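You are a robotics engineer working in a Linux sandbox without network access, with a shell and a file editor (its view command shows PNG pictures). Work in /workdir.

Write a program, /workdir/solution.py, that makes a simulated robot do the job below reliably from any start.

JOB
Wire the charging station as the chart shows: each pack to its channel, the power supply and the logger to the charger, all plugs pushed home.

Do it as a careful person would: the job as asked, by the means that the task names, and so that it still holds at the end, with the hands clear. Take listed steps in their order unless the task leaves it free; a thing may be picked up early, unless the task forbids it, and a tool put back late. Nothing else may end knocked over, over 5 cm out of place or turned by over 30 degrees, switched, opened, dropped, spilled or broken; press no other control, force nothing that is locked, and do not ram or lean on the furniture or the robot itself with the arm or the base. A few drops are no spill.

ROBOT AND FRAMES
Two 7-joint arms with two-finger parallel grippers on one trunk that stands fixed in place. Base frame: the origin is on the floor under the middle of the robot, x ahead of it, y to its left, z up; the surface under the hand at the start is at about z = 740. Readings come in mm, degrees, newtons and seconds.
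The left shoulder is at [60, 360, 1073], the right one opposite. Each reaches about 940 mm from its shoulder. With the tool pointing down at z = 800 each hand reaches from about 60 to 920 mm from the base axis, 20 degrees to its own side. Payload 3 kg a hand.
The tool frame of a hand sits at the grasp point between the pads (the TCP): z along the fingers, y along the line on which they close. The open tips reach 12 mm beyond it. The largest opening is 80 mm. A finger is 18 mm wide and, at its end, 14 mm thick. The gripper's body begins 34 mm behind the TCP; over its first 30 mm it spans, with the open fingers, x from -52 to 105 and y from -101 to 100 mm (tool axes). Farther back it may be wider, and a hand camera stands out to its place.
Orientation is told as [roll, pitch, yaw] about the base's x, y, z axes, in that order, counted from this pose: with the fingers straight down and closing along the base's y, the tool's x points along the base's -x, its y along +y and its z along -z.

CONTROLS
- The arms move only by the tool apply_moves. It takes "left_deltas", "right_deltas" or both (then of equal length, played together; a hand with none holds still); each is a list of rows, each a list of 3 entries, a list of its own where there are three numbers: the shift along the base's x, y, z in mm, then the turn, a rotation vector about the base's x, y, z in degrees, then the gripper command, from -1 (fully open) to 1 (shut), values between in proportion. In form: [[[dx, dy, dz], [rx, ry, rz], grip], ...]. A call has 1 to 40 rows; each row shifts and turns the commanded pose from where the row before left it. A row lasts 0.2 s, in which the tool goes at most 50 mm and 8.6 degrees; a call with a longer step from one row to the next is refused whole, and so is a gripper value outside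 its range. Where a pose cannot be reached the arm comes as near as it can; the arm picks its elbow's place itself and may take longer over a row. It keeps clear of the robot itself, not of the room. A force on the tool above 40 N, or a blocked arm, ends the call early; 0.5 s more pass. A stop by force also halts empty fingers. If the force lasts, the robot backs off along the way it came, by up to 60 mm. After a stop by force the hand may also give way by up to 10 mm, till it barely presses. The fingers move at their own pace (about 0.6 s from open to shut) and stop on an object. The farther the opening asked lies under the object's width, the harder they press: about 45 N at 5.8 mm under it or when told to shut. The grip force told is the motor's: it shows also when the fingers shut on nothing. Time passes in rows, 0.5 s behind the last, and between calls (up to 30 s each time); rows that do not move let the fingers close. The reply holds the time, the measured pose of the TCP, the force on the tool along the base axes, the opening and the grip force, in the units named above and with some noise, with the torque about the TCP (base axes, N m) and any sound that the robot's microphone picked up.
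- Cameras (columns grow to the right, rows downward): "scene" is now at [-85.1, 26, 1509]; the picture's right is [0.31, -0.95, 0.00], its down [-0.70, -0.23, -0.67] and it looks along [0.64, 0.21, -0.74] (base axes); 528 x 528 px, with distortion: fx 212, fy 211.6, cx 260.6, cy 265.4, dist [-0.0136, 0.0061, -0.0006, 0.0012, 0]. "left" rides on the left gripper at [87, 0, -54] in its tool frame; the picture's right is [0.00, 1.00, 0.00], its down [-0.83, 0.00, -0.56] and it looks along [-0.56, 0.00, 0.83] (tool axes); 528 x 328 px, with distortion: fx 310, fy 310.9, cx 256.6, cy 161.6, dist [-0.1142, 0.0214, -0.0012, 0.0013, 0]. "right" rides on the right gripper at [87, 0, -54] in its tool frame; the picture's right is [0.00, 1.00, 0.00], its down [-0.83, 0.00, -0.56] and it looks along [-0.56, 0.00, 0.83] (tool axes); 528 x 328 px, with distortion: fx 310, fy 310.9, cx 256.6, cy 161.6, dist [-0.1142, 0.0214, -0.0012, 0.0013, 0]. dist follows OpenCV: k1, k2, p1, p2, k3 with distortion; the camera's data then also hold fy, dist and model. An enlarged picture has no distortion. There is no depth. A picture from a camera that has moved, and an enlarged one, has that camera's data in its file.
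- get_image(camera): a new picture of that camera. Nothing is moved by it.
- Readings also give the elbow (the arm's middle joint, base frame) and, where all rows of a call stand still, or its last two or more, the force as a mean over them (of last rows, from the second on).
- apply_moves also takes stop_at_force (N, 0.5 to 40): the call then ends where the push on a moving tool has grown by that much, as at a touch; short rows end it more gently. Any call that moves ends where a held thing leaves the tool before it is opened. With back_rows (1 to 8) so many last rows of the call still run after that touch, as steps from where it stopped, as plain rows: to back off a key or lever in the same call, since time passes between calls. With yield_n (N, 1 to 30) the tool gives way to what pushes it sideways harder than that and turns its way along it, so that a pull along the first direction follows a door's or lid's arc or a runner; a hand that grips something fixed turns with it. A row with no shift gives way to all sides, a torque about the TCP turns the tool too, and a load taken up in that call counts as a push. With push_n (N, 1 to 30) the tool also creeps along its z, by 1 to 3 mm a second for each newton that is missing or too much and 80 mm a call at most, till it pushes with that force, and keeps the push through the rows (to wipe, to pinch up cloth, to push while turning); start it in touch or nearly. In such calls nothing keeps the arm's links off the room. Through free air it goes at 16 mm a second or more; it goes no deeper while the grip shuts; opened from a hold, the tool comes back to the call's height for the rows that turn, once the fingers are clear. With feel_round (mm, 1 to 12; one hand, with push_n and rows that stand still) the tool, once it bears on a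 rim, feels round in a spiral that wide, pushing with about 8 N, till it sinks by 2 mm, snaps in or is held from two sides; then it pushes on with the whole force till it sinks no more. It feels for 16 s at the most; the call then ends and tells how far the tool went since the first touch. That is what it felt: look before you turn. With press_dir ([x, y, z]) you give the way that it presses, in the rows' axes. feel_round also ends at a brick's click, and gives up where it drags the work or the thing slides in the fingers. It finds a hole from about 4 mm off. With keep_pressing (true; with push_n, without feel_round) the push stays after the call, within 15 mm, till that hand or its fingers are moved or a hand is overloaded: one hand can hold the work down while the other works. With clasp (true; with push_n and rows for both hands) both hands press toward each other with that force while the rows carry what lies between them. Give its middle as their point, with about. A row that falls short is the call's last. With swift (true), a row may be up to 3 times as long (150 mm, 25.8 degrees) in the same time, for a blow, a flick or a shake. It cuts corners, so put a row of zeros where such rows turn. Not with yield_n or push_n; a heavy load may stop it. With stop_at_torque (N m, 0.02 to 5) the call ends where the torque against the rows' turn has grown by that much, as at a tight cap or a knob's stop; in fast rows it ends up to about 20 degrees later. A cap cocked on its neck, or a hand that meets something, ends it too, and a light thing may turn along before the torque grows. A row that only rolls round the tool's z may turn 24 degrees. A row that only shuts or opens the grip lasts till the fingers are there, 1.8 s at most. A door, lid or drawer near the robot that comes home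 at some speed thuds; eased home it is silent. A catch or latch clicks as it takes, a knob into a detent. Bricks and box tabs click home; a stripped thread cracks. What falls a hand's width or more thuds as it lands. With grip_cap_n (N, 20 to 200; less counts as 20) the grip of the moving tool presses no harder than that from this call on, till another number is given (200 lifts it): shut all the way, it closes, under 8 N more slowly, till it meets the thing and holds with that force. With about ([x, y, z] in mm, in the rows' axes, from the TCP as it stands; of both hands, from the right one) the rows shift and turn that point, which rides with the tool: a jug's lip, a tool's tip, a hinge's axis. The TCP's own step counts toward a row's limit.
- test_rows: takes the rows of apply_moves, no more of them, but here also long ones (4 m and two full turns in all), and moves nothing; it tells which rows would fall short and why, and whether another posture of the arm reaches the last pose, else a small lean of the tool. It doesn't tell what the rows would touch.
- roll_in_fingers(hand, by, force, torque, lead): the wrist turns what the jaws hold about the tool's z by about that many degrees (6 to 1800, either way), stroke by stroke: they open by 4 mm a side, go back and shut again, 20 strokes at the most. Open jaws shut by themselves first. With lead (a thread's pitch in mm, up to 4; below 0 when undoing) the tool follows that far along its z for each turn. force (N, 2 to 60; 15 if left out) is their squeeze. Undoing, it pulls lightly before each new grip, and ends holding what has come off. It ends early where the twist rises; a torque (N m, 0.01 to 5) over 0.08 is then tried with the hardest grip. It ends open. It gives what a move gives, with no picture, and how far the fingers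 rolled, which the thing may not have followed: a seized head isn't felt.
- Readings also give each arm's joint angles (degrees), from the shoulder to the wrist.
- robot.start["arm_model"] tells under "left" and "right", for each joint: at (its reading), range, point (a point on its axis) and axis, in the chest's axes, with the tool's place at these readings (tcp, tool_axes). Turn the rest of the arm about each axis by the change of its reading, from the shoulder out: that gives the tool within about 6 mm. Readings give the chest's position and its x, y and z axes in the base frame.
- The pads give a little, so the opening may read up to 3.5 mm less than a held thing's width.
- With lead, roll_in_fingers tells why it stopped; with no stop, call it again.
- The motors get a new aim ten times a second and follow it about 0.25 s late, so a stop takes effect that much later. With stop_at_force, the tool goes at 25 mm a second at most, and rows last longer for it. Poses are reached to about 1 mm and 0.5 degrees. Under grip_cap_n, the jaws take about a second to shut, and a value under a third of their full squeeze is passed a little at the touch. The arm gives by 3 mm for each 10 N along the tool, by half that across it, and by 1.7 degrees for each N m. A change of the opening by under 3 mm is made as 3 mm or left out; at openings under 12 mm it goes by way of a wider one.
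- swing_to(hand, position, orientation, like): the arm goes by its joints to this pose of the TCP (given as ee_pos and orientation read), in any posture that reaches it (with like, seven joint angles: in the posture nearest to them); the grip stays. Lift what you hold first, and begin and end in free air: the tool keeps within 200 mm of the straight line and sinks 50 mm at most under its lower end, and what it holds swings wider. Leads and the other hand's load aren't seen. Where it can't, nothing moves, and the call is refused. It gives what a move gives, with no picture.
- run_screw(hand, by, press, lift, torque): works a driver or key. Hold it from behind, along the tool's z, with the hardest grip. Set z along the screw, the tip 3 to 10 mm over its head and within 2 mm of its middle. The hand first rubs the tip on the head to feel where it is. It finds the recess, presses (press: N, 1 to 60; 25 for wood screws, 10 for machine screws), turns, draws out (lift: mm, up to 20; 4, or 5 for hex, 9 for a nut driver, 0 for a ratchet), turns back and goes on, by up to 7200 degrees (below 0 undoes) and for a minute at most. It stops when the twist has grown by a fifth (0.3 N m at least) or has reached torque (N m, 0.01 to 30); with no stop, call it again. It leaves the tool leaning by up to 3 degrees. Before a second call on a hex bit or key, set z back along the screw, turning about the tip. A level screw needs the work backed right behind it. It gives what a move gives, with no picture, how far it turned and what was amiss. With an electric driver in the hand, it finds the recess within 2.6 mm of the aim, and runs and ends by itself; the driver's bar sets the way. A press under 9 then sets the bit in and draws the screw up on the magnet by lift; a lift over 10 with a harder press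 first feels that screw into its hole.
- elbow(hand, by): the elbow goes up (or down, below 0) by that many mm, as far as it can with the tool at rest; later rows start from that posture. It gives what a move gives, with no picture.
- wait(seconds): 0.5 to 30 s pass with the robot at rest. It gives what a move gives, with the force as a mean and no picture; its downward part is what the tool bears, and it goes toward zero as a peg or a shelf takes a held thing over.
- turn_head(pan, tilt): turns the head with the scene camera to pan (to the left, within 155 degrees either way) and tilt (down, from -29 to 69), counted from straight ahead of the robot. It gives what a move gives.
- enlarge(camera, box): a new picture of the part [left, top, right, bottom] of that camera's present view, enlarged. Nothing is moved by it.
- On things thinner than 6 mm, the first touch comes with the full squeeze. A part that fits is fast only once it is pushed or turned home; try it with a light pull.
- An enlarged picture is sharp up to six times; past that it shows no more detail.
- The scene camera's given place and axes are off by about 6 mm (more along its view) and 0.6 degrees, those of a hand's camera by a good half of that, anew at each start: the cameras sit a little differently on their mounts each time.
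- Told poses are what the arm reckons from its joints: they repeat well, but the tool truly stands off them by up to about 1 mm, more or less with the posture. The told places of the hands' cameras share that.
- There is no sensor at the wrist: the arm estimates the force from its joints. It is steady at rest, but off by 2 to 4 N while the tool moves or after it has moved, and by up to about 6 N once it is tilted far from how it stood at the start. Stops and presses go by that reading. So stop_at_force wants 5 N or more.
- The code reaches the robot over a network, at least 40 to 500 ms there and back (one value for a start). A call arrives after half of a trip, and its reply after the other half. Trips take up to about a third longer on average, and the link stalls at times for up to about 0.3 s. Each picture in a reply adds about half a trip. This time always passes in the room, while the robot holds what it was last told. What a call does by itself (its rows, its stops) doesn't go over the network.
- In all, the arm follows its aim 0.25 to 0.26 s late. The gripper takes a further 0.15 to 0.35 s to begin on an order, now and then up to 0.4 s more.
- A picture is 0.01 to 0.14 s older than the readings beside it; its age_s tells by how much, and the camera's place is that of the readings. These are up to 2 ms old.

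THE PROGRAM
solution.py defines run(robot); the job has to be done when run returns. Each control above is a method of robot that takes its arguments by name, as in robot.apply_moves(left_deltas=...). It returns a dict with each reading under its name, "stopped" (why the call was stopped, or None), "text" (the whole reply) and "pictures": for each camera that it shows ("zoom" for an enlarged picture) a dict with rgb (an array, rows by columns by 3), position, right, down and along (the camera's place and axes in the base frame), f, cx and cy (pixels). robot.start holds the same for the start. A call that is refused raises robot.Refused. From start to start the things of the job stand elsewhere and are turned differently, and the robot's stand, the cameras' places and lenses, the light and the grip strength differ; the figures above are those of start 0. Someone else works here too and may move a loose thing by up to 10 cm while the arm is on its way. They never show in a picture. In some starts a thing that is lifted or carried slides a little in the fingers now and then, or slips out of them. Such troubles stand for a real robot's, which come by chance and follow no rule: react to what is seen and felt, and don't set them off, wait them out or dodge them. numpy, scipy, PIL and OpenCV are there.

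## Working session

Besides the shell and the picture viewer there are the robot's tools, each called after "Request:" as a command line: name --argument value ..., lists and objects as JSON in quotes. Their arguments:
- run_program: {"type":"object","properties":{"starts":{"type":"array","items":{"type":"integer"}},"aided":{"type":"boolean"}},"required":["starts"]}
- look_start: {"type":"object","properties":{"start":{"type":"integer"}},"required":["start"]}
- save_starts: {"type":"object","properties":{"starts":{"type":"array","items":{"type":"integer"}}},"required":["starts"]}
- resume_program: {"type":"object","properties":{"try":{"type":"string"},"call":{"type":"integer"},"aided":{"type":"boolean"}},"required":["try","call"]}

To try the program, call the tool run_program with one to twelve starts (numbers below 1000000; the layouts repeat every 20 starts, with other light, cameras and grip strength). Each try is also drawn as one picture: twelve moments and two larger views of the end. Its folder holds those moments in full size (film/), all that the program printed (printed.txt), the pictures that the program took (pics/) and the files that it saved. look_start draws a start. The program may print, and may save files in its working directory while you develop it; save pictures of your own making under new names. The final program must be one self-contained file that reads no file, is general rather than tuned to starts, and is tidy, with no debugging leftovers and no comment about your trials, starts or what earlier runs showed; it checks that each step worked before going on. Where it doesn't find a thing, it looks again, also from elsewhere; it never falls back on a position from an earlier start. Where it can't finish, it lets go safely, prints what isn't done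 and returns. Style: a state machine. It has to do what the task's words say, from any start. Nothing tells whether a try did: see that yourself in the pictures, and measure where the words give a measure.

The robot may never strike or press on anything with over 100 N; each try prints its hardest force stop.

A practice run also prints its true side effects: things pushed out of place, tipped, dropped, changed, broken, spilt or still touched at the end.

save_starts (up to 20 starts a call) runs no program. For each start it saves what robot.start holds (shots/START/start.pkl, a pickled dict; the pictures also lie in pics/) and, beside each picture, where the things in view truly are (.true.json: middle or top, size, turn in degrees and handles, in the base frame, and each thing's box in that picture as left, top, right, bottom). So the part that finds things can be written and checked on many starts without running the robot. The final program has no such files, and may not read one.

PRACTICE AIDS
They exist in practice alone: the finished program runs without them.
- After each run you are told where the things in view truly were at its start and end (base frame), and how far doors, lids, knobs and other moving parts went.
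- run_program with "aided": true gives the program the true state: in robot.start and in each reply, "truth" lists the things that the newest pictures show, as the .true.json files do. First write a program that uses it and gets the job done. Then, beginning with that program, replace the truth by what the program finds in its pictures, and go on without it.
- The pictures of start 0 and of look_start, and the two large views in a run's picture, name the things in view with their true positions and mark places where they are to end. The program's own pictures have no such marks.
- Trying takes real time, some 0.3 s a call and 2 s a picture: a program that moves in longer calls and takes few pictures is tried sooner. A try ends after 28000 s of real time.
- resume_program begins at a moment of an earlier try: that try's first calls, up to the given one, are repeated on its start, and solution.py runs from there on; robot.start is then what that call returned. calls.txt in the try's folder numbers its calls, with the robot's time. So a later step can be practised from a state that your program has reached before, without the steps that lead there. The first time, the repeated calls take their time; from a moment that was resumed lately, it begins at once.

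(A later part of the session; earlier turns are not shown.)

```bash
cd /workdir && cat src/g_job.py
```

```text
# --------------------------------------------------------------------------
# The job
# --------------------------------------------------------------------------
class State(enum.Enum):
    FIND_STATION = enum.auto()
    READ_CHART = enum.auto()
    SURVEY = enum.auto()
    CHOOSE = enum.auto()
    CALIBRATE = enum.auto()
    APPROACH = enum.auto()
    TAKE = enum.auto()
    GAUGE = enum.auto()
    INSERT = enum.auto()
    RELEASE = enum.auto()
    LAY_DOWN = enum.auto()
    PINCH = enum.auto()
    PULL = enum.auto()
    DRAG = enum.auto()
    PRESS = enum.auto()
    RESEAT = enum.auto()
    UNPLUG = enum.auto()
    RECOVER = enum.auto()
    FINISH = enum.auto()
    DONE = enum.auto()


class Job:
    """The state machine: each state has a method of its name that returns the next state."""
    MOST_STEPS = 900
    TABLE_MAP = ((-380, 20), (-480, 450), 1.0)
    HEAD_POSES = ((20, 45), (-15, 45), (55, 45), (20, 25), (-50, 45), (20, 62))

    def __init__(self, robot):
        self.link = Link(robot)
        self.arms = [Arm(self.link, side) for side in PARKING]
        self.frame = self.mount = self.scene = self.pack_colours = self.table = self.grasp = None
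        self.partner = {}       # for each socket, the one that it is to be joined to
        self.plugs = [Plug(kind) for kind in sorted(SOCKET_KIND, reverse=True)]
        for first, second in zip(self.plugs[::2], self.plugs[1::2]):
            join(first, second)
        self.head_poses = iter(self.HEAD_POSES)
        self.pops = 0           # plugs heard to come out and not yet found
        self.fruitless_looks = 0
        self.setbacks_in_a_row = 0

    def run(self):
        state = State.FIND_STATION
        for step in itertools.count():
            if state is State.DONE:
                return
            if step > self.MOST_STEPS and state is State.CHOOSE or self.setbacks_in_a_row > 2 * MOST_TRIES:
                state = State.FINISH
            try:
                state = getattr(self, state.name.lower())()
            except Setback as setback:
                print(f'{state.name}: {setback}')
                self.setbacks_in_a_row += 1
                state = State.RECOVER

    # ---- getting to know the place ----

    def find_station(self):
        for arm in self.arms:
            arm.park()
        self.scene = self.link.picture('scene')
        places = grid(range(400, 1050, 14), range(-600, 700, 14), range(-12, 13, 4))
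        frame, scores = search_station(self.scene, places, [(3, 3, 0.8)])
        if scores.max(1).min() > 0.25:
            self.frame, self.mount = frame, None
            views = self.scene_tiles()
            for view in views:
                frame, _ = search_station(view, np.r_[frame.pos[:2], frame.yaw] + grid(*[range(-30, 31, 3)] * 2, [0]), [])
            self.frame, self.mount, sightings = fit_station(views, frame, HEAD_MOUNT_SPREAD)
            self.pack_colours = read_packs([view.seen_from(self.frame, self.mount) for view in views])
            if len({k for _, k, _ in sightings}) >= 8 and self.pack_colours:
                for arm in self.arms:
                    arm.frame = self.frame
                return State.READ_CHART
        return self.look_elsewhere('the station')

    def read_chart(self):
        """Take the wiring from the chart, once two pictures of it agree."""
        scene = self.scene.seen_from(self.frame, self.mount)
        readings = []
        for radius in (270, 310, 240, 350):
            view = self.link.picture('scene', scene.box_round(np.mean(CHART_CORNERS, 0), radius))
            colours = read_chart(view.seen_from(self.frame, self.mount))
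            readings.append(colours)
            if colours and readings.count(colours) == 2:
                packs = [PACKS[self.pack_colours.index(colour)] for colour in colours]
                for device, port in [*zip(packs, CHANNELS), (SUPPLY, DC_IN), (LOGGER, LOG)]:
                    self.partner.update({device: port, port: device})
                print('The chart gives channels 1 to 4 to:', ', '.join(colours))
                return State.CALIBRATE
        return self.look_elsewhere('the chart')

    def look_elsewhere(self, missing):
        pan, tilt = next(self.head_poses, (None, None))
        if pan is None:
            print(f'Could not make out {missing}.')
            return State.FINISH
        self.link.call('turn_head', pan=pan, tilt=tilt)
        return State.FIND_STATION

    def scene_tiles(self):
        scene = self.scene.seen_from(self.frame, self.mount)
        return [self.link.picture('scene', scene.box_round(np.array([-150.0, y, 0]), 255)) for y in (200, -200)]

    def sight_pads(self, arm, outward):
        """The corners of a hand's pads in its own camera, at several openings and over changing ground."""
        sightings = []
        for n, (y, opening) in enumerate(zip((230, 205, 180, 140, 110, 270, 300, 330), itertools.cycle((64, 20, 42)))):
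            arm.opening = opening
            arm.move(Pose([-200, outward * y, 75], turn()))
            width = arm.grip(opening)
            view = self.link.picture(arm.side, [84, 216, 444, 328])
            corners = [find_pad(view.seen_from(arm.told_pose), side, width) for side in (-1, 1)]
            sightings += [(view, arm.told_pose, *corner) for corner in corners if corner]
            pads = agreeing_pads(sightings)
            if pads and n >= 2:
                return pads
        raise Setback('the finger pads were not found')

    def calibrate(self):
        """Find where the hand's camera sits, from its own finger pads, and where the sockets are for this arm."""
        arm = self.grasp.arm if self.grasp else next(arm for arm in self.arms if arm.mount is None)
        outward = 1 if arm.side == 'left' else -1
        pads = self.sight_pads(arm, outward)
        frame, mount, _ = fit_station([], arm.frame, HAND_MOUNT_SPREAD, pads)
        arm.opening = 80
        views = []
        for x, y, z in ((-70, 195, 100), (-42, 250, 82), (-42, 90, 82), (-42, -70, 82), (-42, -230, 82)):
            pose = Pose([x, outward * y, z], turn(0, -TILT))
            if arm.reach(pose) < 5:
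                break
            arm.move(pose)
            views.append(self.link.picture(arm.side))
            if len(views) == 1:
                around = np.r_[frame.pos[:2], frame.yaw] + grid(range(-45, 46, 3), range(-45, 46, 3), [0])
                arm.frame, _ = search_station(views[0].seen_from(BASE, mount), around, [(0.75, 0.75, 0)])
        frame, mount, sightings = fit_station(views, arm.frame, HAND_MOUNT_SPREAD, pads)
        if len(sightings) < 2 * len(views) + 1 or norm(frame.pos - self.frame.pos) > 50:
            arm.frame = self.frame
            raise Setback('the sockets were not found')
        arm.frame, arm.mount = frame, mount
        if self.grasp:
            return State.APPROACH
        arm.park()
        return State.SURVEY if all(arm.mount for arm in self.arms) else State.CALIBRATE

    # ---- deciding ----

    def survey(self):
        """Look the table over: with the head's camera, or from a hand if that showed nothing to do."""
        for arm in self.arms:
            arm.park()
        viewpoint = self.fruitless_looks % 4
        if viewpoint < 2:
            self.table = TableMap([view.seen_from(self.frame, self.mount) for view in self.scene_tiles()], *self.TABLE_MAP)
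        else:
            arm = self.arms[viewpoint - 2]
            arm.move(Pose([-220, 130 if arm.side == 'left' else -130, 300], turn(0, 10)))
            self.table = TableMap([arm.look()], *self.TABLE_MAP, bulky=self.table.bulky)
            arm.park()
        for plug in self.plugs:
            if plug.socket is not None and not plug.firm and len(plug.tries) >= MOST_PRESSES:
                self.count_as_loose(plug)
        for kind in PLUG_SIZE:
            match_plugs(self.table, [plug for plug in self.plugs if plug.kind == kind])
        sort_layers(self.table, self.plugs)
        raise_cords(self.table, self.plugs)
        pops = self.link.heard('pop')
        self.pops += pops
        for plug in self.plugs:
            plug.firm = plug.socket is not None and (not self.pops or plug.firm and not pops)
        return State.CHOOSE

    def choose(self):
        """Pick the next plug: one that may have come out, a misplaced one, a loose one, or one to press once more."""
        seated = [plug for plug in self.plugs if plug.socket is not None]
        doubtful = [plug for plug in seated if not plug.firm]
        wrong = misplaced(self.plugs, self.partner)
        unpressed = [plug for plug in seated if not plug.pressed and len(plug.tries) < MOST_PRESSES]
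        if doubtful:
            self.grasp = self.seated_grasp(max(doubtful, key=lambda plug: plug.doubt), Way.PRESS)
        elif wrong:
            self.grasp = self.seated_grasp(min(wrong, key=lambda plug: len(plug.tries) - (plug.socket in CHANNELS)), Way.UNPLUG)
        elif len(seated) < len(self.plugs):
            self.pops = 0
            self.grasp = self.make_room() or plan_next(self.table, self.plugs, self.partner, self.arms)
        elif unpressed:
            self.grasp = self.seated_grasp(max(unpressed, key=lambda plug: plug.socket), Way.PRESS)
        else:
            return State.FINISH
        if self.grasp is None:
            self.fruitless_looks += 1
            return State.SURVEY if self.fruitless_looks < 5 else State.FINISH
        self.fruitless_looks = 0
        self.grasp.plug.tries.append(self.grasp)
        for arm in self.arms:
            if arm is not self.grasp.arm:
                arm.park()
        return State.APPROACH if self.grasp.arm.mount else State.CALIBRATE

    def make_room(self):
        """For a plug that resists all tries, take out the seated plug that is most in its way."""
        for plug in self.plugs:
            if plug.socket is None and plug.pose and (len(plug.tries) >= PATIENCE or self.fruitless_looks > 3):
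                nearest = most_in_the_way(self.plugs, plug)
                if nearest:
                    plug.tries, plug.made_room_for, nearest.made_room_for = [], None, plug
                    return self.seated_grasp(nearest, Way.UNPLUG)
        return None

    def count_as_loose(self, plug):
        self.pops = max(self.pops + self.link.heard('pop') - 1, 0)
        plug.socket, plug.firm, plug.handled, plug.tries = None, False, True, []

    def seated_grasp(self, plug, way):
        pose = plug.pose @ Pose([-11, 0, 6], turn(0, -TILT))
        neighbour = np.sort(abs(SOCKET_Y - SOCKET_Y[plug.socket]))[1]
        grasp = Grasp(plug, way, 0, pose, min(neighbour - FINGER, PLUG_SIZE[plug.kind][3] + 18))
        grasp.arm = max(self.arms, key=lambda arm: min(arm.reach(pose), 40) + (not arm.parked))
        return grasp

    # ---- taking a plug ----

    def approach(self):
        """Hover over the plug and see, from two sides, how it lies now."""
        grasp, arm, plug = self.grasp, self.grasp.arm, self.grasp.plug
        arm.opening = grasp.opening
        hover = grasp.pose.shifted([0, 0, HOVER_Z - grasp.pose.pos[2]])
        if plug.socket is not None:
            arm.move(arm.above(HOVER_Z), hover)
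            return State.PRESS if grasp.way is Way.PRESS else State.UNPLUG
        x, y, _ = grasp.pose.pos
        area = (x - 65, x + 65), (y - 65, y + 65), 0.4
        maps = []
        if grasp.way is not Way.PULL:
            asides = [Pose(hover.pos + [0, 0, 10], turn(grasp.pose.yaw + angle, -8)) for angle in (-42, 42)]
            aside = max(asides, key=lambda pose: min(arm.reach(pose), 20) - 0.1 * abs(pose.yaw))
            arm.play(arm.rows([arm.within_reach(aside)], 45))
            maps.append(TableMap([arm.look()], *area))
        arm.move(arm.above(HOVER_Z), hover)
        maps.append(TableMap([arm.look()], *area))
        if grasp.way is Way.PULL:
            shift = maps[0].centre_on_cord(plug.kind, grasp.pose.shifted(-grasp.across * grasp.pose.axes[:, 1]))
            if shift is None:
                raise Setback(f'the cord of the {plug.kind} plug is not where it was')
            grasp.pose = grasp.pose.shifted(shift)
            return State.PINCH
        pose = locate_plug(maps, plug.kind, plug.pose, self.table.camera.pos - plug.pose.pos)
        if pose is None:
            raise Setback(f'the {plug.kind} plug is not where it was')
        grasp.follow(pose)
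        return State.DRAG if grasp.way is Way.DRAG else State.TAKE

    def part_cords(self, level):
        """Come down to a level beside the grasp with shut fingers, and push the raised cords out of the way."""
        grasp, arm = self.grasp, self.grasp.arm
        low = with_tips_at(grasp.pose, level)
        entry = low.shifted(grasp.entry)
        arm.grip(0)
        if arm.feel(entry.shifted([0, 0, HOVER_Z - 10 - low.pos[2]]), entry, entry, low, force=8):
            raise Setback('the fingers did not get down between the cords')
        arm.grip(grasp.opening)

    def note_handling(self):
        """A lead that is moved may drag at any plug, so all of them are to be pressed once more."""
        for plug in self.plugs:
            plug.pressed = False
        self.grasp.plug.handled = self.grasp.plug.mate.handled = True

    def check_down(self):
        """Make sure that the fingers got down to the lead."""
        self.note_handling()
        if self.grasp.arm.pose.pos[2] > self.grasp.pose.pos[2] + 5:
            raise Setback(f'something is in the way of the {self.grasp.plug.kind} plug')

    def shut_on(self, least, most):
        """Shut the fingers, and make sure that they hold one thing of such a width."""
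        self.check_down()
        if not least < self.grasp.arm.grip(0) < most + 1.2:
            raise Setback(f'the fingers did not get a clean hold of the {self.grasp.plug.kind} lead')

    def take(self):
        grasp, arm, plug = self.grasp, self.grasp.arm, self.grasp.plug
        if grasp.entry is not None:
            self.part_cords(plug.sweep_z)
        over = grasp.pose.shifted([0, 0, min(arm.pose.pos[2] - grasp.pose.pos[2], 45)])
        if arm.feel(over, *(grasp.pose.shifted([0, 0, z]) for z in (4, 3, 2, 1, 0)), force=8):
            arm.play(arm.rows([arm.pose.shifted([0, 0, 0.8])], 1))
        grasp.hold = grasp.hold.shifted((grasp.pose.pos - arm.pose.pos)[2] * grasp.pose.axes[2])
        self.shut_on(4.5 if grasp.crowded else 1, PLUG_SIZE[plug.kind][3])
        if grasp.slide is not None:
            self.draw(arm.pose.shifted(grasp.slide + [0, 0, 4]))
        return State.GAUGE if grasp.way is Way.PLUG_IN and self.holds_squarely() else State.LAY_DOWN

    def draw(self, end):
        """Draw what the hand holds along the table, gently; ease off where a cord of a seated plug comes taut."""
        arm = self.grasp.arm
        arm.play(arm.rows([arm.pose.shifted([0, 0, 3])], 2))
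        start = arm.above(end.pos[2])
        if arm.feel(start, end, force=6, step=1.6):
            back = start.pos - arm.pose.pos
            arm.play(arm.rows([arm.pose.shifted(back * 18 / max(norm(back), 18))], 5))

    def check_hold(self):
        if self.grasp.arm.reading('width') < 1:
            raise Setback(f'the {self.grasp.plug.kind} plug slipped out')

    def holds_squarely(self):
        return -2.6 < self.grasp.arm.reading('width') - PLUG_SIZE[self.grasp.plug.kind][3] < 0.6

    def carry(self, pose):
        """Lift the plug, clear of the station, and bring the hand to a pose; along the sockets if a cord may be caught."""
        arm = self.grasp.arm
        lifted = arm.above(CARRY_Z)
        path = [arm.above(CARRY_Z - 20), lifted.shifted([min(SLACK_X - lifted.pos[0], 0), 0, 0])]
        if self.grasp.crowded:
            self.grasp.crowded = False
            detour = [Pose([SLACK_X - 10, y, HOVER_Z], turn(pose.yaw)) for y in (lifted.pos[1], pose.pos[1])]
            path += [point for point in detour if arm.reach(point) > 0]
        arm.move(*path, pose, step=22)
        self.check_hold()

    # ---- plugging it in ----

    def gauge(self):
        """See how the plug sits in the fingers. Black and white show best against the bare table."""
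        grasp, arm, plug = self.grasp, self.grasp.arm, self.grasp.plug
        if plug.kind == 'yellow':
            self.carry(Pose([SLACK_X, SOCKET_Y[plug.goal], CARRY_Z], turn(0, -grasp.hold.pitch)))
        else:
            self.carry(Pose([-125, np.clip(SOCKET_Y[plug.goal], -240, 240), CARRY_Z], turn()))
        view = self.link.picture(arm.side, [185, 208, 335, 328]).seen_from(arm.told_pose, arm.mount)
        grasp.hold, outline = gauge_plug(view, plug.kind, grasp.hold)
        finger_gap = PLUG_SIZE[plug.kind][1] - grasp.hold.inverse()([9, 0, -FINGER_TIP])[0]
        fit = (outline > LEAST_OUTLINE[plug.kind] and self.holds_squarely() and finger_gap > 1
               and 4 < grasp.hold.pitch < 35 and arm.reach(self.seat_pose()) > 0)
        return State.INSERT if fit else State.LAY_DOWN

    def seat_pose(self):
        """The hand's pose when the plug that it holds is home."""
        hold, plug = self.grasp.hold, self.grasp.plug
        tilt = np.clip(hold.pitch, 10, 30)
        seat = seated_pose(plug.goal)
        nose = [PLUG_SIZE[plug.kind][2] - 2, 0, 0]
        return Pose(seat(nose) - turn(0, -tilt) @ hold(nose), turn(0, -tilt))

    def insert(self):
        arm, plug = self.grasp.arm, self.grasp.plug
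        seat = self.seat_pose()
        _, shoulder, tip, _ = PLUG_SIZE[plug.kind]
        before = seat.shifted([shoulder - tip - 5, 0, 0])
        arm.move(before.shifted([-20, 0, 16]), before.shifted([-8, 0, 0]), before, step=14)
        self.check_hold()
        if self.push_home(seat):
            return State.RELEASE
        arm.move(arm.pose.shifted([-18, 0, 0]), step=4)
        self.grasp.misses += 1
        return State.GAUGE if self.grasp.misses < 2 else State.LAY_DOWN

    def push_home(self, seat):
        """Push straight; if the plug bears on the rim, feel for the hole. True once it has snapped in."""
        arm = self.grasp.arm
        self.link.heard('snap')
        arm.feel(seat.shifted([-6, 0, 0]), seat.shifted([20, 0, 0]), force=24, step=1.3)
        if self.link.heard('snap'):
            return True
        self.check_hold()
        if arm.pose.pos[0] < seat.pos[0] - 4.5:
            arm.play(arm.rows([], 1) * 10, push_n=28, press_dir=arm.frame.axes[:, 0].tolist(), feel_round=4)
            if self.link.heard('snap'):
                return True
        self.check_hold()
        if arm.pose.pos[0] > seat.pos[0] - 6:
            arm.feel(arm.pose.shifted([30, 0, 0]), force=32, step=1.0)
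        return self.link.heard('snap')

    def release(self):
        arm, plug = self.grasp.arm, self.grasp.plug
        arm.grip(PLUG_SIZE[plug.kind][3] + 8)
        plug.socket, plug.pose, plug.tries = plug.goal, seated_pose(plug.goal), []
        only_pressed, plug.firm, plug.pressed = plug.firm, True, True
        self.setbacks_in_a_row = 0
        arm.move(arm.pose.shifted([-2, 0, 25]), arm.above(HOVER_Z).shifted([-4, 0, 0]))
        return State.CHOOSE if only_pressed and not all(other.pressed for other in self.plugs) else State.SURVEY

    def straddle(self):
        """Lower the open fingers round a seated plug. It may sit askew, so that a finger lands on it."""
        grasp, arm = self.grasp, self.grasp.arm
        for across in (0, 3, -3, 8, -8):
            pose = grasp.pose.shifted([0, across, 0])
            arm.move(pose.shifted([0, 0, 19]), step=12)
            arm.feel(pose, force=6, step=2.5)
            if arm.pose.pos[2] < pose.pos[2] + 2:
                if across:
                    arm.feel(grasp.pose, force=8, step=2)
                return
            arm.move(arm.above(pose.pos[2] + 19), step=12)
        raise Setback(f'the fingers did not get round the seated {grasp.plug.kind} plug')

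    def press(self):
        """Push a plug home once more. One that may have come out has to snap in to be trusted."""
        arm, plug = self.grasp.arm, self.grasp.plug
        self.straddle()
        arm.grip(0)
        if self.holds_squarely():
            self.link.heard('snap')
            start = arm.pose
            arm.feel(start.shifted([24, 0, 0]), force=26, step=1.0)
            if plug.firm and arm.pose.pos[0] > start.pos[0] + 1.3 and plug.reseats < MOST_RESEATS:
                return State.RESEAT
            if plug.firm or self.link.heard('snap'):
                self.pops = max(self.pops - (not plug.firm), 0)
                return State.RELEASE
            self.pops += self.link.heard('pop')
            seat = arm.pose
            arm.move(seat.shifted([-8, 0, 0]), step=2)
            was_home = self.link.heard('pop')
            if was_home and self.push_home(seat):
                return State.RELEASE
            self.pops += was_home
        elif arm.reading('width') > 6:
            raise Setback(f'the fingers did not get a clean hold of a {plug.kind} plug')
        self.count_as_loose(plug)
        if not self.holds_squarely():
            raise Setback(f'a {plug.kind} plug has come out')
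        return State.GAUGE

    def draw_out(self):
        arm, plug = self.grasp.arm, self.grasp.plug
        self.pops += self.link.heard('pop')
        arm.move(arm.pose.shifted([-22, 0, 0]), step=2)
        self.link.heard('pop')
        plug.socket, plug.firm = None, False

    def reseat(self):
        """A plug that gave way to the press had been dragged at and may be wedged askew: plug it in afresh."""
        self.grasp.plug.reseats += 1
        self.note_handling()
        self.draw_out()
        return State.GAUGE

    def unplug(self):
        self.straddle()
        self.shut_on(4.5, PLUG_SIZE[self.grasp.plug.kind][3])
        self.draw_out()
        return State.LAY_DOWN

    # ---- making a plug easier to take ----

    def lay_down(self):
        """Lay the plug down in the open. One that is held on its side is tipped out of the fingers, to roll over."""
        grasp, arm, plug = self.grasp, self.grasp.arm, self.grasp.plug
        if grasp.end is None:
            plug.pose = arm.pose @ grasp.hold
            _, spot = find_spot(Obstacles(self.table, self.plugs, plug), plug, arm, self.arms)
            grasp.end = Pose(spot, np.eye(3)) @ grasp.hold.inverse()
        end = Pose(grasp.end.pos, turn(grasp.end.yaw, np.clip(grasp.end.pitch, -24, 10)))
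        end = end.shifted([0, 0, max(tip_drop(end.pitch) - end.pos[2], 0) + 1.5])
        self.carry(end.shifted([0, 0, CARRY_Z - end.pos[2]]))
        width = arm.reading('width')
        if plug.kind != 'black' and abs(width - PLUG_HEIGHT) < 1.6:
            arm.feel(Pose([*end.pos[:2], 42], turn(end.yaw, 0, 30 * (-1) ** len(plug.tries))), force=8)
            arm.grip(width + 24)
        else:
            arm.feel(end, force=8)
            arm.grip(width + 10)
        plug.pose = Pose([*end(grasp.hold.pos)[:2], PLUG_HEIGHT / 2], turn((end @ grasp.hold).yaw))
        return State.SURVEY

    def pinch(self):
        """Take the cord behind a plug."""
        grasp, arm = self.grasp, self.grasp.arm
        low = grasp.pose.shifted([0, 0, 5])
        if grasp.entry is not None:
            self.part_cords(SWEEP_Z)
        arm.feel(low.shifted([0, 0, min(arm.pose.pos[2] - low.pos[2], 40)]), low, force=8)
        arm.feel(grasp.pose.shifted([0, 0, -5]), force=6, step=1)
        self.shut_on(1, 4 * CORD_RADIUS)
        return State.PULL

    def pull(self):
        grasp, arm, plug = self.grasp, self.grasp.arm, self.grasp.plug
        self.draw(grasp.end.shifted([0, 0, 8]))
        plug.pose = plug.pose.shifted((arm.pose.pos - grasp.pose.pos) * [1, 1, 0])
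        arm.grip(32)
        return State.SURVEY

    def drag(self):
        grasp, arm, plug = self.grasp, self.grasp.arm, self.grasp.plug
        if grasp.entry is not None:
            self.part_cords(plug.sweep_z)
        else:
            arm.feel(grasp.pose.shifted([0, 0, 5]), force=8)
        arm.feel(grasp.pose.shifted([0, 0, -8]), force=6, step=1)
        self.check_down()
        start = arm.pose
        arm.play(arm.rows([start.shifted(grasp.slide)], 2.5), push_n=7, press_dir=[0, 0, -1])
        plug.pose = plug.pose.shifted((arm.pose.pos - start.pos) * [0.8, 0.8, 0])
        return State.SURVEY

    # ---- trouble, and the end ----

    def let_go(self):
        """Set down whatever a hand holds, open it and bring both hands clear."""
        for arm in self.arms:
            if arm.opening == 0 and arm.reading('width') > 1 and arm.pose.pos[2] > 25:
                back = arm.pose.shifted([min(-60 - arm.pose.pos[0], 0), 0, 0])
                arm.feel(back, force=15)
                arm.feel(arm.pose.shifted([0, 0, 19 - arm.pose.pos[2]]), force=8)
            if arm.opening == 0:
                arm.grip(max(arm.reading('width') + 10, 24))
            arm.park()

    def recover(self):
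        self.let_go()
        return State.SURVEY if self.partner else State.FIND_STATION

    def finish(self):
        try:
            self.let_go()
        except Setback as setback:
            print(f'The hands could not be parked: {setback}')
        home = {plug.socket for plug in set(self.plugs) - set(misplaced(self.plugs, self.partner)) if plug.firm}
        empty = [SOCKET_NAMES[k] for k in range(len(SOCKET_Y)) if k not in home]
        print('Not done: the right plug is not home in ' + ', '.join(empty) if empty else 'All twelve plugs are home.')
        return State.DONE


def run(robot):
    Job(robot).run()
```

Request:
run_program --starts '[124,125,128,131,132,134,136,137,139,141,169,187]'

```text
start 124: the program ran to its end; ended at 799 s after 343 calls; force stops 0; side effects: none; picture: runs/034_start124/film.png
truly, at the start (base frame, mm): black power lead middle [481.0, 204.0, 743.0]; black power plug middle [597.0, 165.0, 746.0], turned -114.0 degrees; black power plug middle [575.0, 122.0, 746.0], turned -117.0 degrees; red charging lead middle [507.0, 438.0, 743.0]; yellow charging plug middle [630.0, 443.0, 746.0], turned -99.0 degrees; yellow charging plug middle [623.0, 396.0, 746.0], turned -99.0 degrees; red charging lead middle [548.0, 221.0, 744.0]; yellow charging plug middle [651.0, 288.0, 746.0], turned -69.0 degrees; yellow charging plug middle [668.0, 243.0, 746.0], turned -67.0 degrees; red charging lead middle [548.0, -15.0, 743.0]; yellow charging plug middle [670.0, -15.0, 746.0], turned -101.0 degrees; yellow charging plug middle [661.0, -62.0, 746.0], turned -101.0 degrees; red charging lead middle [445.0, -175.0, 743.0]; yellow charging plug middle [552.0, -115.0, 746.0], turned -72.0 degrees; yellow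 charging plug middle [567.0, -161.0, 746.0], turned -72.0 degrees; white data lead middle [517.0, 117.0, 743.0]
truly, at the end (base frame, mm): black power lead middle [582.0, 310.0, 756.0]; black power plug middle [692.0, 420.0, 772.0], turned -90.0 degrees; black power plug middle [692.0, 225.0, 772.0], turned -90.0 degrees; red charging lead middle [583.0, 274.0, 759.0]; yellow charging plug middle [691.0, 290.0, 772.0], turned -90.0 degrees; yellow charging plug middle [691.0, 185.0, 772.0], turned -90.0 degrees; red charging lead middle [591.0, 263.0, 756.0]; yellow charging plug middle [691.0, 350.0, 772.0], turned -90.0 degrees; yellow charging plug middle [691.0, 145.0, 772.0], turned -90.0 degrees; red charging lead middle [586.0, -12.0, 756.0]; yellow charging plug middle [691.0, 105.0, 772.0], turned -90.0 degrees; yellow charging plug middle [691.0, -100.0, 772.0], turned -90.0 degrees; red charging lead middle [573.0, 15.0, 758.0]; yellow charging plug middle [691.0, 65.0, 772.0], turned -90.0 degrees; yellow charging plug middle [691.0, -40.0, 772.0], turned -90.0 degrees; white data lead middle [584.0, -56.0, 756.0]
truly, parts that move: teal mailer left front ear turns from 90 (shut) to 0 (open) degrees: -0 at the start, -0 to -0 on the way, -0 at the end
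All twelve plugs are home.

start 125: the program ran to its end; ended at 872 s after 441 calls; force stops 3, the hardest at 40 N; side effects: none; picture: runs/034_start125/film.png
truly, at the start (base frame, mm): black power lead middle [366.0, 95.0, 743.0]; black power plug middle [486.0, 126.0, 746.0], turned -89.0 degrees; black power plug middle [487.0, 81.0, 746.0], turned -88.0 degrees; red charging lead middle [364.0, 317.0, 743.0]; yellow charging plug middle [458.0, 397.0, 746.0], turned -61.0 degrees; yellow charging plug middle [481.0, 355.0, 746.0], turned -61.0 degrees; red charging lead middle [458.0, 200.0, 743.0]; yellow charging plug middle [560.0, 268.0, 746.0], turned -67.0 degrees; yellow charging plug middle [578.0, 223.0, 746.0], turned -67.0 degrees; red charging lead middle [358.0, -22.0, 743.0]; yellow charging plug middle [481.0, -25.0, 746.0], turned -102.0 degrees; yellow charging plug middle [471.0, -72.0, 746.0], turned -102.0 degrees; red charging lead middle [455.0, -119.0, 743.0]; yellow charging plug middle [577.0, -133.0, 746.0], turned -107.0 degrees; yellow charging plug middle [562.0, -178.0, 746.0], turned -107.0 degrees; white data lead middle [449.0, 75.0, 743.0]
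truly, at the end (base frame, mm): black power lead middle [480.0, 323.0, 757.0]; black power plug middle [592.0, 225.0, 772.0], turned -90.0 degrees; red charging lead middle [482.0, 246.0, 758.0]; yellow charging plug middle [591.0, 350.0, 772.0], turned -90.0 degrees; yellow charging plug middle [591.0, 145.0, 772.0], turned -90.0 degrees; red charging lead middle [474.0, 241.0, 754.0]; yellow charging plug middle [591.0, 290.0, 772.0], turned -90.0 degrees; yellow charging plug middle [591.0, 185.0, 772.0], turned -90.0 degrees; red charging lead middle [474.0, 13.0, 754.0]; yellow charging plug middle [591.0, 65.0, 772.0], turned -90.0 degrees; yellow charging plug middle [591.0, -40.0, 772.0], turned -90.0 degrees; red charging lead middle [483.0, -3.0, 758.0]; yellow charging plug middle [591.0, 105.0, 772.0], turned -90.0 degrees; yellow charging plug middle [591.0, -100.0, 772.0], turned -90.0 degrees; white data lead middle [481.0, -70.0, 756.0]; white data plug middle [591.0, 25.0, 772.0], turned -90.0 degrees
All twelve plugs are home.

start 128: the program ran to its end; ended at 722 s after 379 calls; force stops 0; side effects: none; picture: runs/034_start128/film.png
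truly, at the start (base frame, mm): black power lead middle [422.0, 186.0, 743.0]; black power plug middle [540.0, 223.0, 746.0], turned -84.0 degrees; black power plug middle [545.0, 176.0, 746.0], turned -84.0 degrees; red charging lead middle [344.0, 403.0, 743.0]; yellow charging plug middle [464.0, 426.0, 746.0], turned -91.0 degrees; yellow charging plug middle [464.0, 378.0, 746.0], turned -91.0 degrees; red charging lead middle [379.0, 322.0, 743.0]; yellow charging plug middle [501.0, 333.0, 746.0], turned -96.0 degrees; yellow charging plug middle [496.0, 285.0, 746.0], turned -96.0 degrees; red charging lead middle [422.0, -81.0, 743.0]; yellow charging plug middle [522.0, -15.0, 746.0], turned -73.0 degrees; yellow charging plug middle [546.0, -59.0, 746.0], turned -69.0 degrees; red charging lead middle [401.0, -142.0, 744.0]; yellow charging plug middle [519.0, -131.0, 746.0], turned -96.0 degrees; yellow charging plug middle [522.0, -159.0, 746.0], turned -88.0 degrees; white data lead middle [354.0, 121.0, 743.0]
truly, at the end (base frame, mm): black power lead middle [502.0, 326.0, 761.0]; black power plug middle [592.0, 225.0, 772.0], turned -91.0 degrees; red charging lead middle [473.0, 239.0, 757.0]; yellow charging plug middle [591.0, 290.0, 772.0], turned -90.0 degrees; yellow charging plug middle [591.0, 185.0, 772.0], turned -90.0 degrees; red charging lead middle [483.0, 253.0, 760.0]; yellow charging plug middle [591.0, 350.0, 773.0], turned -90.0 degrees; yellow charging plug middle [591.0, 145.0, 772.0], turned -90.0 degrees; red charging lead middle [482.0, 2.0, 755.0]; yellow charging plug middle [591.0, 105.0, 772.0], turned -90.0 degrees; yellow charging plug middle [591.0, -100.0, 771.0], turned -90.0 degrees; red charging lead middle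 [473.0, 12.0, 756.0]; yellow charging plug middle [591.0, 65.0, 772.0], turned -90.0 degrees; yellow charging plug middle [591.0, -40.0, 772.0], turned -90.0 degrees; white data lead middle [481.0, -73.0, 757.0]; white data plug middle [591.0, 25.0, 772.0], turned -90.0 degrees
All twelve plugs are home.

start 131: the program ran to its end; ended at 756 s after 375 calls; force stops 0; side effects: none; picture: runs/034_start131/film.png
truly, at the start (base frame, mm): black power lead middle [528.0, 183.0, 743.0]; black power plug middle [651.0, 172.0, 746.0], turned -106.0 degrees; black power plug middle [637.0, 126.0, 746.0], turned -106.0 degrees; red charging lead middle [506.0, 436.0, 743.0]; yellow charging plug middle [628.0, 429.0, 746.0], turned -105.0 degrees; yellow charging plug middle [616.0, 382.0, 746.0], turned -105.0 degrees; red charging lead middle [592.0, 267.0, 743.0]; yellow charging plug middle [702.0, 321.0, 746.0], turned -75.0 degrees; yellow charging plug middle [714.0, 275.0, 746.0], turned -75.0 degrees; red charging lead middle [504.0, 54.0, 743.0]; yellow charging plug middle [622.0, 19.0, 746.0], turned -117.0 degrees; yellow charging plug middle [599.0, -24.0, 746.0], turned -118.0 degrees; red charging lead middle [542.0, -102.0, 743.0]; yellow charging plug middle [656.0, -148.0, 746.0], turned -123.0 degrees; yellow charging plug middle [629.0, -188.0, 746.0], turned -123.0 degrees; white data lead middle [608.0, 84.0, 743.0]
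truly, at the end (base frame, mm): black power lead middle [630.0, 322.0, 756.0]; black power plug middle [742.0, 225.0, 772.0], turned -90.0 degrees; red charging lead middle [632.0, 246.0, 758.0]; yellow charging plug middle [741.0, 145.0, 772.0], turned -90.0 degrees; red charging lead middle [623.0, 236.0, 754.0]; yellow charging plug middle [741.0, 290.0, 772.0], turned -90.0 degrees; yellow charging plug middle [741.0, 185.0, 772.0], turned -90.0 degrees; red charging lead middle [646.0, 38.0, 755.0]; yellow charging plug middle [741.0, 65.0, 772.0], turned -90.0 degrees; yellow charging plug middle [741.0, -39.0, 772.0], turned -90.0 degrees; red charging lead middle [633.0, -9.0, 757.0]; yellow charging plug middle [741.0, 105.0, 772.0], turned -90.0 degrees; yellow charging plug middle [741.0, -99.0, 772.0], turned -90.0 degrees; white data lead middle [638.0, -51.0, 756.0]; white data plug middle [741.0, 25.0, 772.0], turned -90.0 degrees; white data plug middle [742.0, -170.0, 772.0], turned -90.0 degrees
truly, parts that move: teal mailer left front ear turns from 90 (shut) to 0 (open) degrees: -0 at the start, -0 to -0 on the way, -0 at the end
All twelve plugs are home.

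start 132: the program ran to its end; ended at 872 s after 362 calls; force stops 0; side effects: none; picture: runs/034_start132/film.png
truly, at the start (base frame, mm): black power lead middle [608.0, 252.0, 743.0]; black power plug middle [731.0, 245.0, 746.0], turned -104.0 degrees; black power plug middle [719.0, 198.0, 746.0], turned -104.0 degrees; red charging lead middle [545.0, 472.0, 743.0]; yellow charging plug middle [662.0, 512.0, 746.0], turned -82.0 degrees; yellow charging plug middle [668.0, 464.0, 746.0], turned -82.0 degrees; red charging lead middle [488.0, 315.0, 743.0]; yellow charging plug middle [607.0, 348.0, 746.0], turned -86.0 degrees; yellow charging plug middle [610.0, 300.0, 746.0], turned -87.0 degrees; red charging lead middle [548.0, -66.0, 743.0]; yellow charging plug middle [640.0, 17.0, 746.0], turned -59.0 degrees; yellow charging plug middle [665.0, -26.0, 746.0], turned -60.0 degrees; red charging lead middle [599.0, 16.0, 743.0]; yellow charging plug middle [716.0, 53.0, 746.0], turned -84.0 degrees; yellow charging plug middle [722.0, 5.0, 746.0], turned -84.0 degrees; white data lead middle [504.0, 153.0, 743.0]
truly, at the end (base frame, mm): black power lead middle [638.0, 363.0, 755.0]; black power plug middle [742.0, 275.0, 772.0], turned -90.0 degrees; red charging lead middle [623.0, 286.0, 756.0]; yellow charging plug middle [741.0, 340.0, 772.0], turned -90.0 degrees; yellow charging plug middle [741.0, 235.0, 772.0], turned -90.0 degrees; red charging lead middle [634.0, 310.0, 756.0]; yellow charging plug middle [741.0, 400.0, 772.0], turned -90.0 degrees; yellow charging plug middle [741.0, 195.0, 772.0], turned -90.0 degrees; red charging lead middle [632.0, 54.0, 757.0]; yellow charging plug middle [741.0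, 155.0, 772.0], turned -90.0 degrees; yellow charging plug middle [741.0, -50.0, 772.0], turned -90.0 degrees; red charging lead middle [624.0, 57.0, 753.0]; yellow charging plug middle [741.0, 115.0, 772.0], turned -90.0 degrees; yellow charging plug middle [741.0, 10.0, 771.0], turned -90.0 degrees; white data lead middle [631.0, -23.0, 757.0]; white data plug middle [741.0, 75.0, 772.0], turned -90.0 degrees
All twelve plugs are home.

start 134: the program ran to its end; ended at 795 s after 417 calls; force stops 0; side effects: none; picture: runs/034_start134/film.png
truly, at the start (base frame, mm): black power lead middle [477.0, 322.0, 743.0]; black power plug middle [600.0, 319.0, 746.0], turned -103.0 degrees; black power plug middle [590.0, 272.0, 746.0], turned -103.0 degrees; red charging lead middle [493.0, 601.0, 743.0]; yellow charging plug middle [612.0, 570.0, 746.0], turned -116.0 degrees; yellow charging plug middle [591.0, 526.0, 746.0], turned -116.0 degrees; red charging lead middle [491.0, 440.0, 743.0]; yellow charging plug middle [613.0, 455.0, 746.0], turned -94.0 degrees; yellow charging plug middle [609.0, 408.0, 746.0], turned -94.0 degrees; red charging lead middle [476.0, 75.0, 744.0]; yellow charging plug middle [597.0, 76.0, 746.0], turned -103.0 degrees; yellow charging plug middle [591.0, 28.0, 746.0], turned -103.0 degrees; red charging lead middle [382.0, -72.0, 743.0]; yellow charging plug middle [497.0, -30.0, 746.0], turned -81.0 degrees; yellow charging plug middle [505.0, -77.0, 746.0], turned -81.0 degrees; white data lead middle [442.0, 100.0, 743.0]
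truly, at the end (base frame, mm): black power lead middle [532.0, 421.0, 753.0]; black power plug middle [642.0, 520.0, 772.0], turned -90.0 degrees; black power plug middle [642.0, 325.0, 772.0], turned -90.0 degrees; red charging lead middle [523.0, 336.0, 756.0]; yellow charging plug middle [641.0, 390.0, 772.0], turned -90.0 degrees; yellow charging plug middle [641.0, 285.0, 772.0], turned -90.0 degrees; red charging lead middle [532.0, 348.0, 755.0]; yellow charging plug middle [641.0, 450.0, 772.0], turned -90.0 degrees; yellow charging plug middle [641.0, 245.0, 772.0], turned -90.0 degrees; red charging lead middle [542.0, 87.0, 756.0]; yellow charging plug middle [641.0, 205.0, 772.0], turned -90.0 degrees; yellow charging plug middle [641.0, 0.0, 772.0], turned -90.0 degrees; red charging lead middle [523.0, 113.0, 756.0]; yellow charging plug middle [641.0, 165.0, 772.0], turned -90.0 degrees; yellow charging plug middle [641.0, 60.0, 772.0], turned -90.0 degrees; white data lead middle [532.0, 36.0, 755.0]
All twelve plugs are home.

start 136: the program ran to its end; ended at 850 s after 412 calls; force stops 0; side effects: none; picture: runs/034_start136/film.png
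truly, at the start (base frame, mm): black power lead middle [519.0, 167.0, 743.0]; black power plug middle [643.0, 170.0, 746.0], turned -100.0 degrees; black power plug middle [635.0, 122.0, 746.0], turned -100.0 degrees; red charging lead middle [575.0, 482.0, 743.0]; yellow charging plug middle [698.0, 480.0, 746.0], turned -102.0 degrees; yellow charging plug middle [688.0, 433.0, 746.0], turned -102.0 degrees; red charging lead middle [610.0, 262.0, 743.0]; yellow charging plug middle [728.0, 298.0, 746.0], turned -84.0 degrees; yellow charging plug middle [733.0, 250.0, 746.0], turned -84.0 degrees; red charging lead middle [614.0, -109.0, 746.0]; yellow charging plug middle [706.0, -29.0, 746.0], turned -63.0 degrees; yellow charging plug middle [728.0, -72.0, 746.0], turned -63.0 degrees; red charging lead middle [512.0, -86.0, 743.0]; yellow charging plug middle [635.0, -83.0, 746.0], turned -100.0 degrees; yellow charging plug middle [627.0, -130.0, 746.0], turned -100.0 degrees; white data lead middle [611.0, 84.0, 743.0]
truly, at the end (base frame, mm): black power lead middle [631.0, 320.0, 755.0]; black power plug middle [742.0, 225.0, 772.0], turned -90.0 degrees; red charging lead middle [632.0, 247.0, 758.0]; yellow charging plug middle [741.0, 350.0, 772.0], turned -90.0 degrees; yellow charging plug middle [741.0, 145.0, 772.0], turned -90.0 degrees; red charging lead middle [624.0, 236.0, 754.0]; yellow charging plug middle [741.0, 290.0, 772.0], turned -90.0 degrees; yellow charging plug middle [741.0, 185.0, 772.0], turned -90.0 degrees; red charging lead middle [624.0, 9.0, 758.0]; yellow charging plug middle [741.0, 65.0, 773.0], turned -90.0 degrees; yellow charging plug middle [741.0, -40.0, 772.0], turned -90.0 degrees; red charging lead middle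 [633.0, 15.0, 763.0]; yellow charging plug middle [741.0, 105.0, 773.0], turned -90.0 degrees; yellow charging plug middle [741.0, -100.0, 772.0], turned -90.0 degrees; white data lead middle [631.0, -77.0, 755.0]; white data plug middle [742.0, 25.0, 772.0], turned -90.0 degrees
All twelve plugs are home.

start 137: the program ran to its end; ended at 660 s after 337 calls; force stops 0; side effects: none; picture: runs/034_start137/film.png
truly, at the start (base frame, mm): black power lead middle [530.0, 179.0, 743.0]; black power plug middle [653.0, 169.0, 746.0], turned -105.0 degrees; black power plug middle [640.0, 123.0, 746.0], turned -105.0 degrees; red charging lead middle [498.0, 494.0, 743.0]; yellow charging plug middle [616.0, 459.0, 746.0], turned -118.0 degrees; yellow charging plug middle [593.0, 417.0, 746.0], turned -118.0 degrees; red charging lead middle [553.0, 305.0, 743.0]; yellow charging plug middle [670.0, 343.0, 746.0], turned -83.0 degrees; yellow charging plug middle [676.0, 295.0, 746.0], turned -83.0 degrees; red charging lead middle [595.0, 26.0, 743.0]; yellow charging plug middle [718.0, 31.0, 746.0], turned -99.0 degrees; yellow charging plug middle [711.0, -17.0, 746.0], turned -99.0 degrees; red charging lead middle [493.0, -26.0, 743.0]; yellow charging plug middle [615.0, -43.0, 746.0], turned -109.0 degrees; yellow charging plug middle [599.0, -88.0, 746.0], turned -109.0 degrees; white data lead middle [581.0, 104.0, 744.0]
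truly, at the end (base frame, mm): black power lead middle [630.0, 373.0, 756.0]; black power plug middle [742.0, 275.0, 772.0], turned -90.0 degrees; red charging lead middle [623.0, 286.0, 756.0]; yellow charging plug middle [741.0, 235.0, 772.0], turned -90.0 degrees; red charging lead middle [632.0, 298.0, 756.0]; yellow charging plug middle [741.0, 195.0, 772.0], turned -90.0 degrees; red charging lead middle [624.0, 56.0, 754.0]; yellow charging plug middle [741.0, 115.0, 772.0], turned -90.0 degrees; yellow charging plug middle [741.0, 10.0, 772.0], turned -90.0 degrees; red charging lead middle [632.0, 53.0, 758.0]; yellow charging plug middle [741.0, 155.0, 772.0], turned -90.0 degrees; yellow charging plug middle [741.0, -50.0, 772.0], turned -90.0 degrees; white data lead middle [640.0, 3.0, 758.0]; white data plug middle [741.0, 75.0, 772.0], turned -90.0 degrees; white data plug middle [741.0, -120.0, 772.0], turned -90.0 degrees; teal mailer left front ear middle [487.0, -431.0, 741.0], turned to -0.0 degrees (shut 90.0, open 0.0)
truly, parts that move: teal mailer left front ear turns from 90 (shut) to 0 (open) degrees: -0 at the start, -0 to -0 on the way, -0 at the end
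All twelve plugs are home.

start 139: the program ran to its end; ended at 813 s after 432 calls; force stops 0; side effects: none; picture: runs/034_start139/film.png
truly, at the start (base frame, mm): black power lead middle [559.0, 89.0, 743.0]; black power plug middle [656.0, 116.0, 746.0], turned -55.0 degrees; black power plug middle [684.0, 77.0, 746.0], turned -55.0 degrees; red charging lead middle [471.0, 431.0, 743.0]; yellow charging plug middle [593.0, 421.0, 746.0], turned -106.0 degrees; yellow charging plug middle [580.0, 375.0, 746.0], turned -106.0 degrees; red charging lead middle [442.0, 277.0, 743.0]; yellow charging plug middle [560.0, 312.0, 746.0], turned -85.0 degrees; yellow charging plug middle [565.0, 264.0, 746.0], turned -85.0 degrees; red charging lead middle [461.0, -34.0, 744.0]; yellow charging plug middle [584.0, -38.0, 746.0], turned -103.0 degrees; yellow charging plug middle [572.0, -86.0, 746.0], turned -102.0 degrees; red charging lead middle [535.0, -95.0, 743.0]; yellow charging plug middle [655.0, -68.0, 746.0], turned -89.0 degrees; yellow charging plug middle [656.0, -116.0, 746.0], turned -89.0 degrees; white data lead middle [466.0, 51.0, 743.0]
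truly, at the end (base frame, mm): black power lead middle [587.0, 339.0, 757.0]; black power plug middle [692.0, 225.0, 772.0], turned -90.0 degrees; red charging lead middle [573.0, 239.0, 756.0]; yellow charging plug middle [691.0, 290.0, 772.0], turned -90.0 degrees; yellow charging plug middle [691.0, 185.0, 772.0], turned -90.0 degrees; red charging lead middle [583.0, 250.0, 755.0]; yellow charging plug middle [691.0, 350.0, 772.0], turned -90.0 degrees; yellow charging plug middle [691.0, 145.0, 772.0], turned -90.0 degrees; red charging lead middle [575.0, 1.0, 757.0]; yellow charging plug middle [691.0, 65.0, 772.0], turned -90.0 degrees; yellow charging plug middle [691.0, -40.0, 772.0], turned -90.0 degrees; red charging lead middle [584.0, -7.0, 757.0]; yellow charging plug middle [691.0, 105.0, 772.0], turned -90.0 degrees; yellow charging plug middle [691.0, -100.0, 772.0], turned -90.0 degrees; white data lead middle [588.0, -47.0, 758.0]; white data plug middle [691.0, 25.0, 772.0], turned -90.0 degrees
All twelve plugs are home.

start 141: the program ran to its end; ended at 681 s after 353 calls; force stops 0; side effects: none; picture: runs/034_start141/film.png
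truly, at the start (base frame, mm): black power lead middle [603.0, 318.0, 745.0]; black power plug middle [722.0, 285.0, 746.0], turned -116.0 degrees; black power plug middle [699.0, 241.0, 746.0], turned -118.0 degrees; red charging lead middle [543.0, 491.0, 743.0]; yellow charging plug middle [666.0, 484.0, 746.0], turned -104.0 degrees; yellow charging plug middle [654.0, 438.0, 746.0], turned -104.0 degrees; red charging lead middle [643.0, 313.0, 743.0]; yellow charging plug middle [749.0, 375.0, 746.0], turned -71.0 degrees; yellow charging plug middle [764.0, 329.0, 746.0], turned -70.0 degrees; red charging lead middle [584.0, 32.0, 743.0]; yellow charging plug middle [706.0, 28.0, 746.0], turned -103.0 degrees; yellow charging plug middle [696.0, -19.0, 746.0], turned -103.0 degrees; red charging lead middle [615.0, -128.0, 743.0]; yellow charging plug middle [731.0, -90.0, 746.0], turned -83.0 degrees; yellow charging plug middle [737.0, -138.0, 746.0], turned -83.0 degrees; white data lead middle [657.0, 143.0, 743.0]
truly, at the end (base frame, mm): black power lead middle [705.0, 370.0, 756.0]; black power plug middle [792.0, 275.0, 772.0], turned -90.0 degrees; red charging lead middle [673.0, 285.0, 756.0]; yellow charging plug middle [791.0, 340.0, 772.0], turned -90.0 degrees; yellow charging plug middle [791.0, 235.0, 772.0], turned -90.0 degrees; red charging lead middle [684.0, 303.0, 752.0]; yellow charging plug middle [791.0, 400.0, 772.0], turned -90.0 degrees; yellow charging plug middle [791.0, 195.0, 771.0], turned -90.0 degrees; red charging lead middle [686.0, 41.0, 757.0]; yellow charging plug middle [791.0, 155.0, 772.0], turned -90.0 degrees; yellow charging plug middle [791.0, -50.0, 772.0], turned -90.0 degrees; red charging lead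 middle [676.0, 44.0, 757.0]; yellow charging plug middle [791.0, 115.0, 772.0], turned -90.0 degrees; yellow charging plug middle [791.0, 10.0, 772.0], turned -90.0 degrees; white data lead middle [686.0, 0.0, 755.0]; white data plug middle [792.0, 75.0, 772.0], turned -90.0 degrees
All twelve plugs are home.

start 169: the program ran to its end; ended at 1170 s after 540 calls; force stops 0; side effects: none; picture: runs/034_start169/film.png
truly, at the start (base frame, mm): black power lead middle [569.0, 155.0, 744.0]; black power plug middle [651.0, 134.0, 746.0], turned -69.0 degrees; black power plug middle [668.0, 89.0, 746.0], turned -70.0 degrees; red charging lead middle [528.0, 427.0, 743.0]; yellow charging plug middle [649.0, 410.0, 746.0], turned -110.0 degrees; yellow charging plug middle [633.0, 364.0, 746.0], turned -110.0 degrees; red charging lead middle [443.0, 212.0, 743.0]; yellow charging plug middle [564.0, 228.0, 746.0], turned -89.0 degrees; yellow charging plug middle [561.0, 179.0, 746.0], turned -93.0 degrees; red charging lead middle [534.0, 10.0, 743.0]; yellow charging plug middle [656.0, -4.0, 746.0], turned -108.0 degrees; yellow charging plug middle [641.0, -50.0, 746.0], turned -108.0 degrees; red charging lead middle [538.0, -143.0, 743.0]; yellow charging plug middle [652.0, -97.0, 746.0], turned -79.0 degrees; yellow charging plug middle [661.0, -144.0, 746.0], turned -79.0 degrees; white data lead middle [460.0, 111.0, 743.0]
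truly, at the end (base frame, mm): black power lead middle [603.0, 311.0, 756.0]; black power plug middle [692.0, 225.0, 772.0], turned 88.0 degrees; red charging lead middle [596.0, 268.0, 753.0]; yellow charging plug middle [691.0, 350.0, 772.0], turned -90.0 degrees; yellow charging plug middle [691.0, 145.0, 772.0], turned -90.0 degrees; red charging lead middle [597.0, 288.0, 754.0]; yellow charging plug middle [691.0, 290.0, 772.0], turned -90.0 degrees; yellow charging plug middle [691.0, 185.0, 772.0], turned -90.0 degrees; red charging lead middle [574.0, 8.0, 754.0]; yellow charging plug middle [691.0, 65.0, 772.0], turned -90.0 degrees; yellow charging plug middle [691.0, -40.0, 772.0], turned -90.0 degrees; red charging lead middle [583.0, 0.0, 757.0]; yellow charging plug middle [691.0, 105.0, 772.0], turned -90.0 degrees; yellow charging plug middle [691.0, -100.0, 773.0], turned -90.0 degrees; white data lead middle [580.0, -73.0, 757.0]; white data plug middle [691.0, 25.0, 772.0], turned -90.0 degrees
All twelve plugs are home.

start 187: the program ran to its end; ended at 1492 s after 707 calls; force stops 1, the hardest at 40 N; side effects: none; picture: runs/034_start187/film.png
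truly, at the start (base frame, mm): black power lead middle [503.0, 149.0, 743.0]; black power plug middle [623.0, 175.0, 746.0], turned -89.0 degrees; black power plug middle [624.0, 127.0, 746.0], turned -89.0 degrees; red charging lead middle [498.0, 364.0, 743.0]; yellow charging plug middle [615.0, 405.0, 746.0], turned -85.0 degrees; yellow charging plug middle [619.0, 355.0, 746.0], turned -84.0 degrees; red charging lead middle [560.0, 325.0, 744.0]; yellow charging plug middle [677.0, 285.0, 746.0], turned -121.0 degrees; yellow charging plug middle [652.0, 244.0, 746.0], turned -121.0 degrees; red charging lead middle [452.0, -19.0, 743.0]; yellow charging plug middle [575.0, -15.0, 746.0], turned -100.0 degrees; yellow charging plug middle [567.0, -62.0, 746.0], turned -100.0 degrees; red charging lead middle [516.0, -147.0, 743.0]; yellow charging plug middle [631.0, -102.0, 746.0], turned -80.0 degrees; yellow charging plug middle [639.0, -149.0, 746.0], turned -80.0 degrees; white data lead middle [567.0, 9.0, 743.0]
truly, at the end (base frame, mm): black power lead middle [581.0, 319.0, 755.0]; red charging lead middle [599.0, 250.0, 755.0]; yellow charging plug middle [691.0, 350.0, 772.0], turned -90.0 degrees; yellow charging plug middle [691.0, 145.0, 772.0], turned -90.0 degrees; red charging lead middle [627.0, 212.0, 759.0]; yellow charging plug middle [691.0, 185.0, 773.0], turned -90.0 degrees; yellow charging plug middle [691.0, 290.0, 772.0], turned -90.0 degrees; red charging lead middle [574.0, 13.0, 755.0]; yellow charging plug middle [691.0, 65.0, 772.0], turned -90.0 degrees; yellow charging plug middle [691.0, -39.0, 772.0], turned -90.0 degrees; red charging lead middle [583.0, -3.0, 759.0]; yellow charging plug middle [691.0, 105.0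, 772.0], turned -90.0 degrees; yellow charging plug middle [691.0, -100.0, 772.0], turned -90.0 degrees; white data lead middle [600.0, -35.0, 759.0]; white data plug middle [691.0, 25.0, 772.0], turned -90.0 degrees; white data plug middle [692.0, -170.0, 772.0], turned -90.0 degrees
All twelve plugs are home.
```

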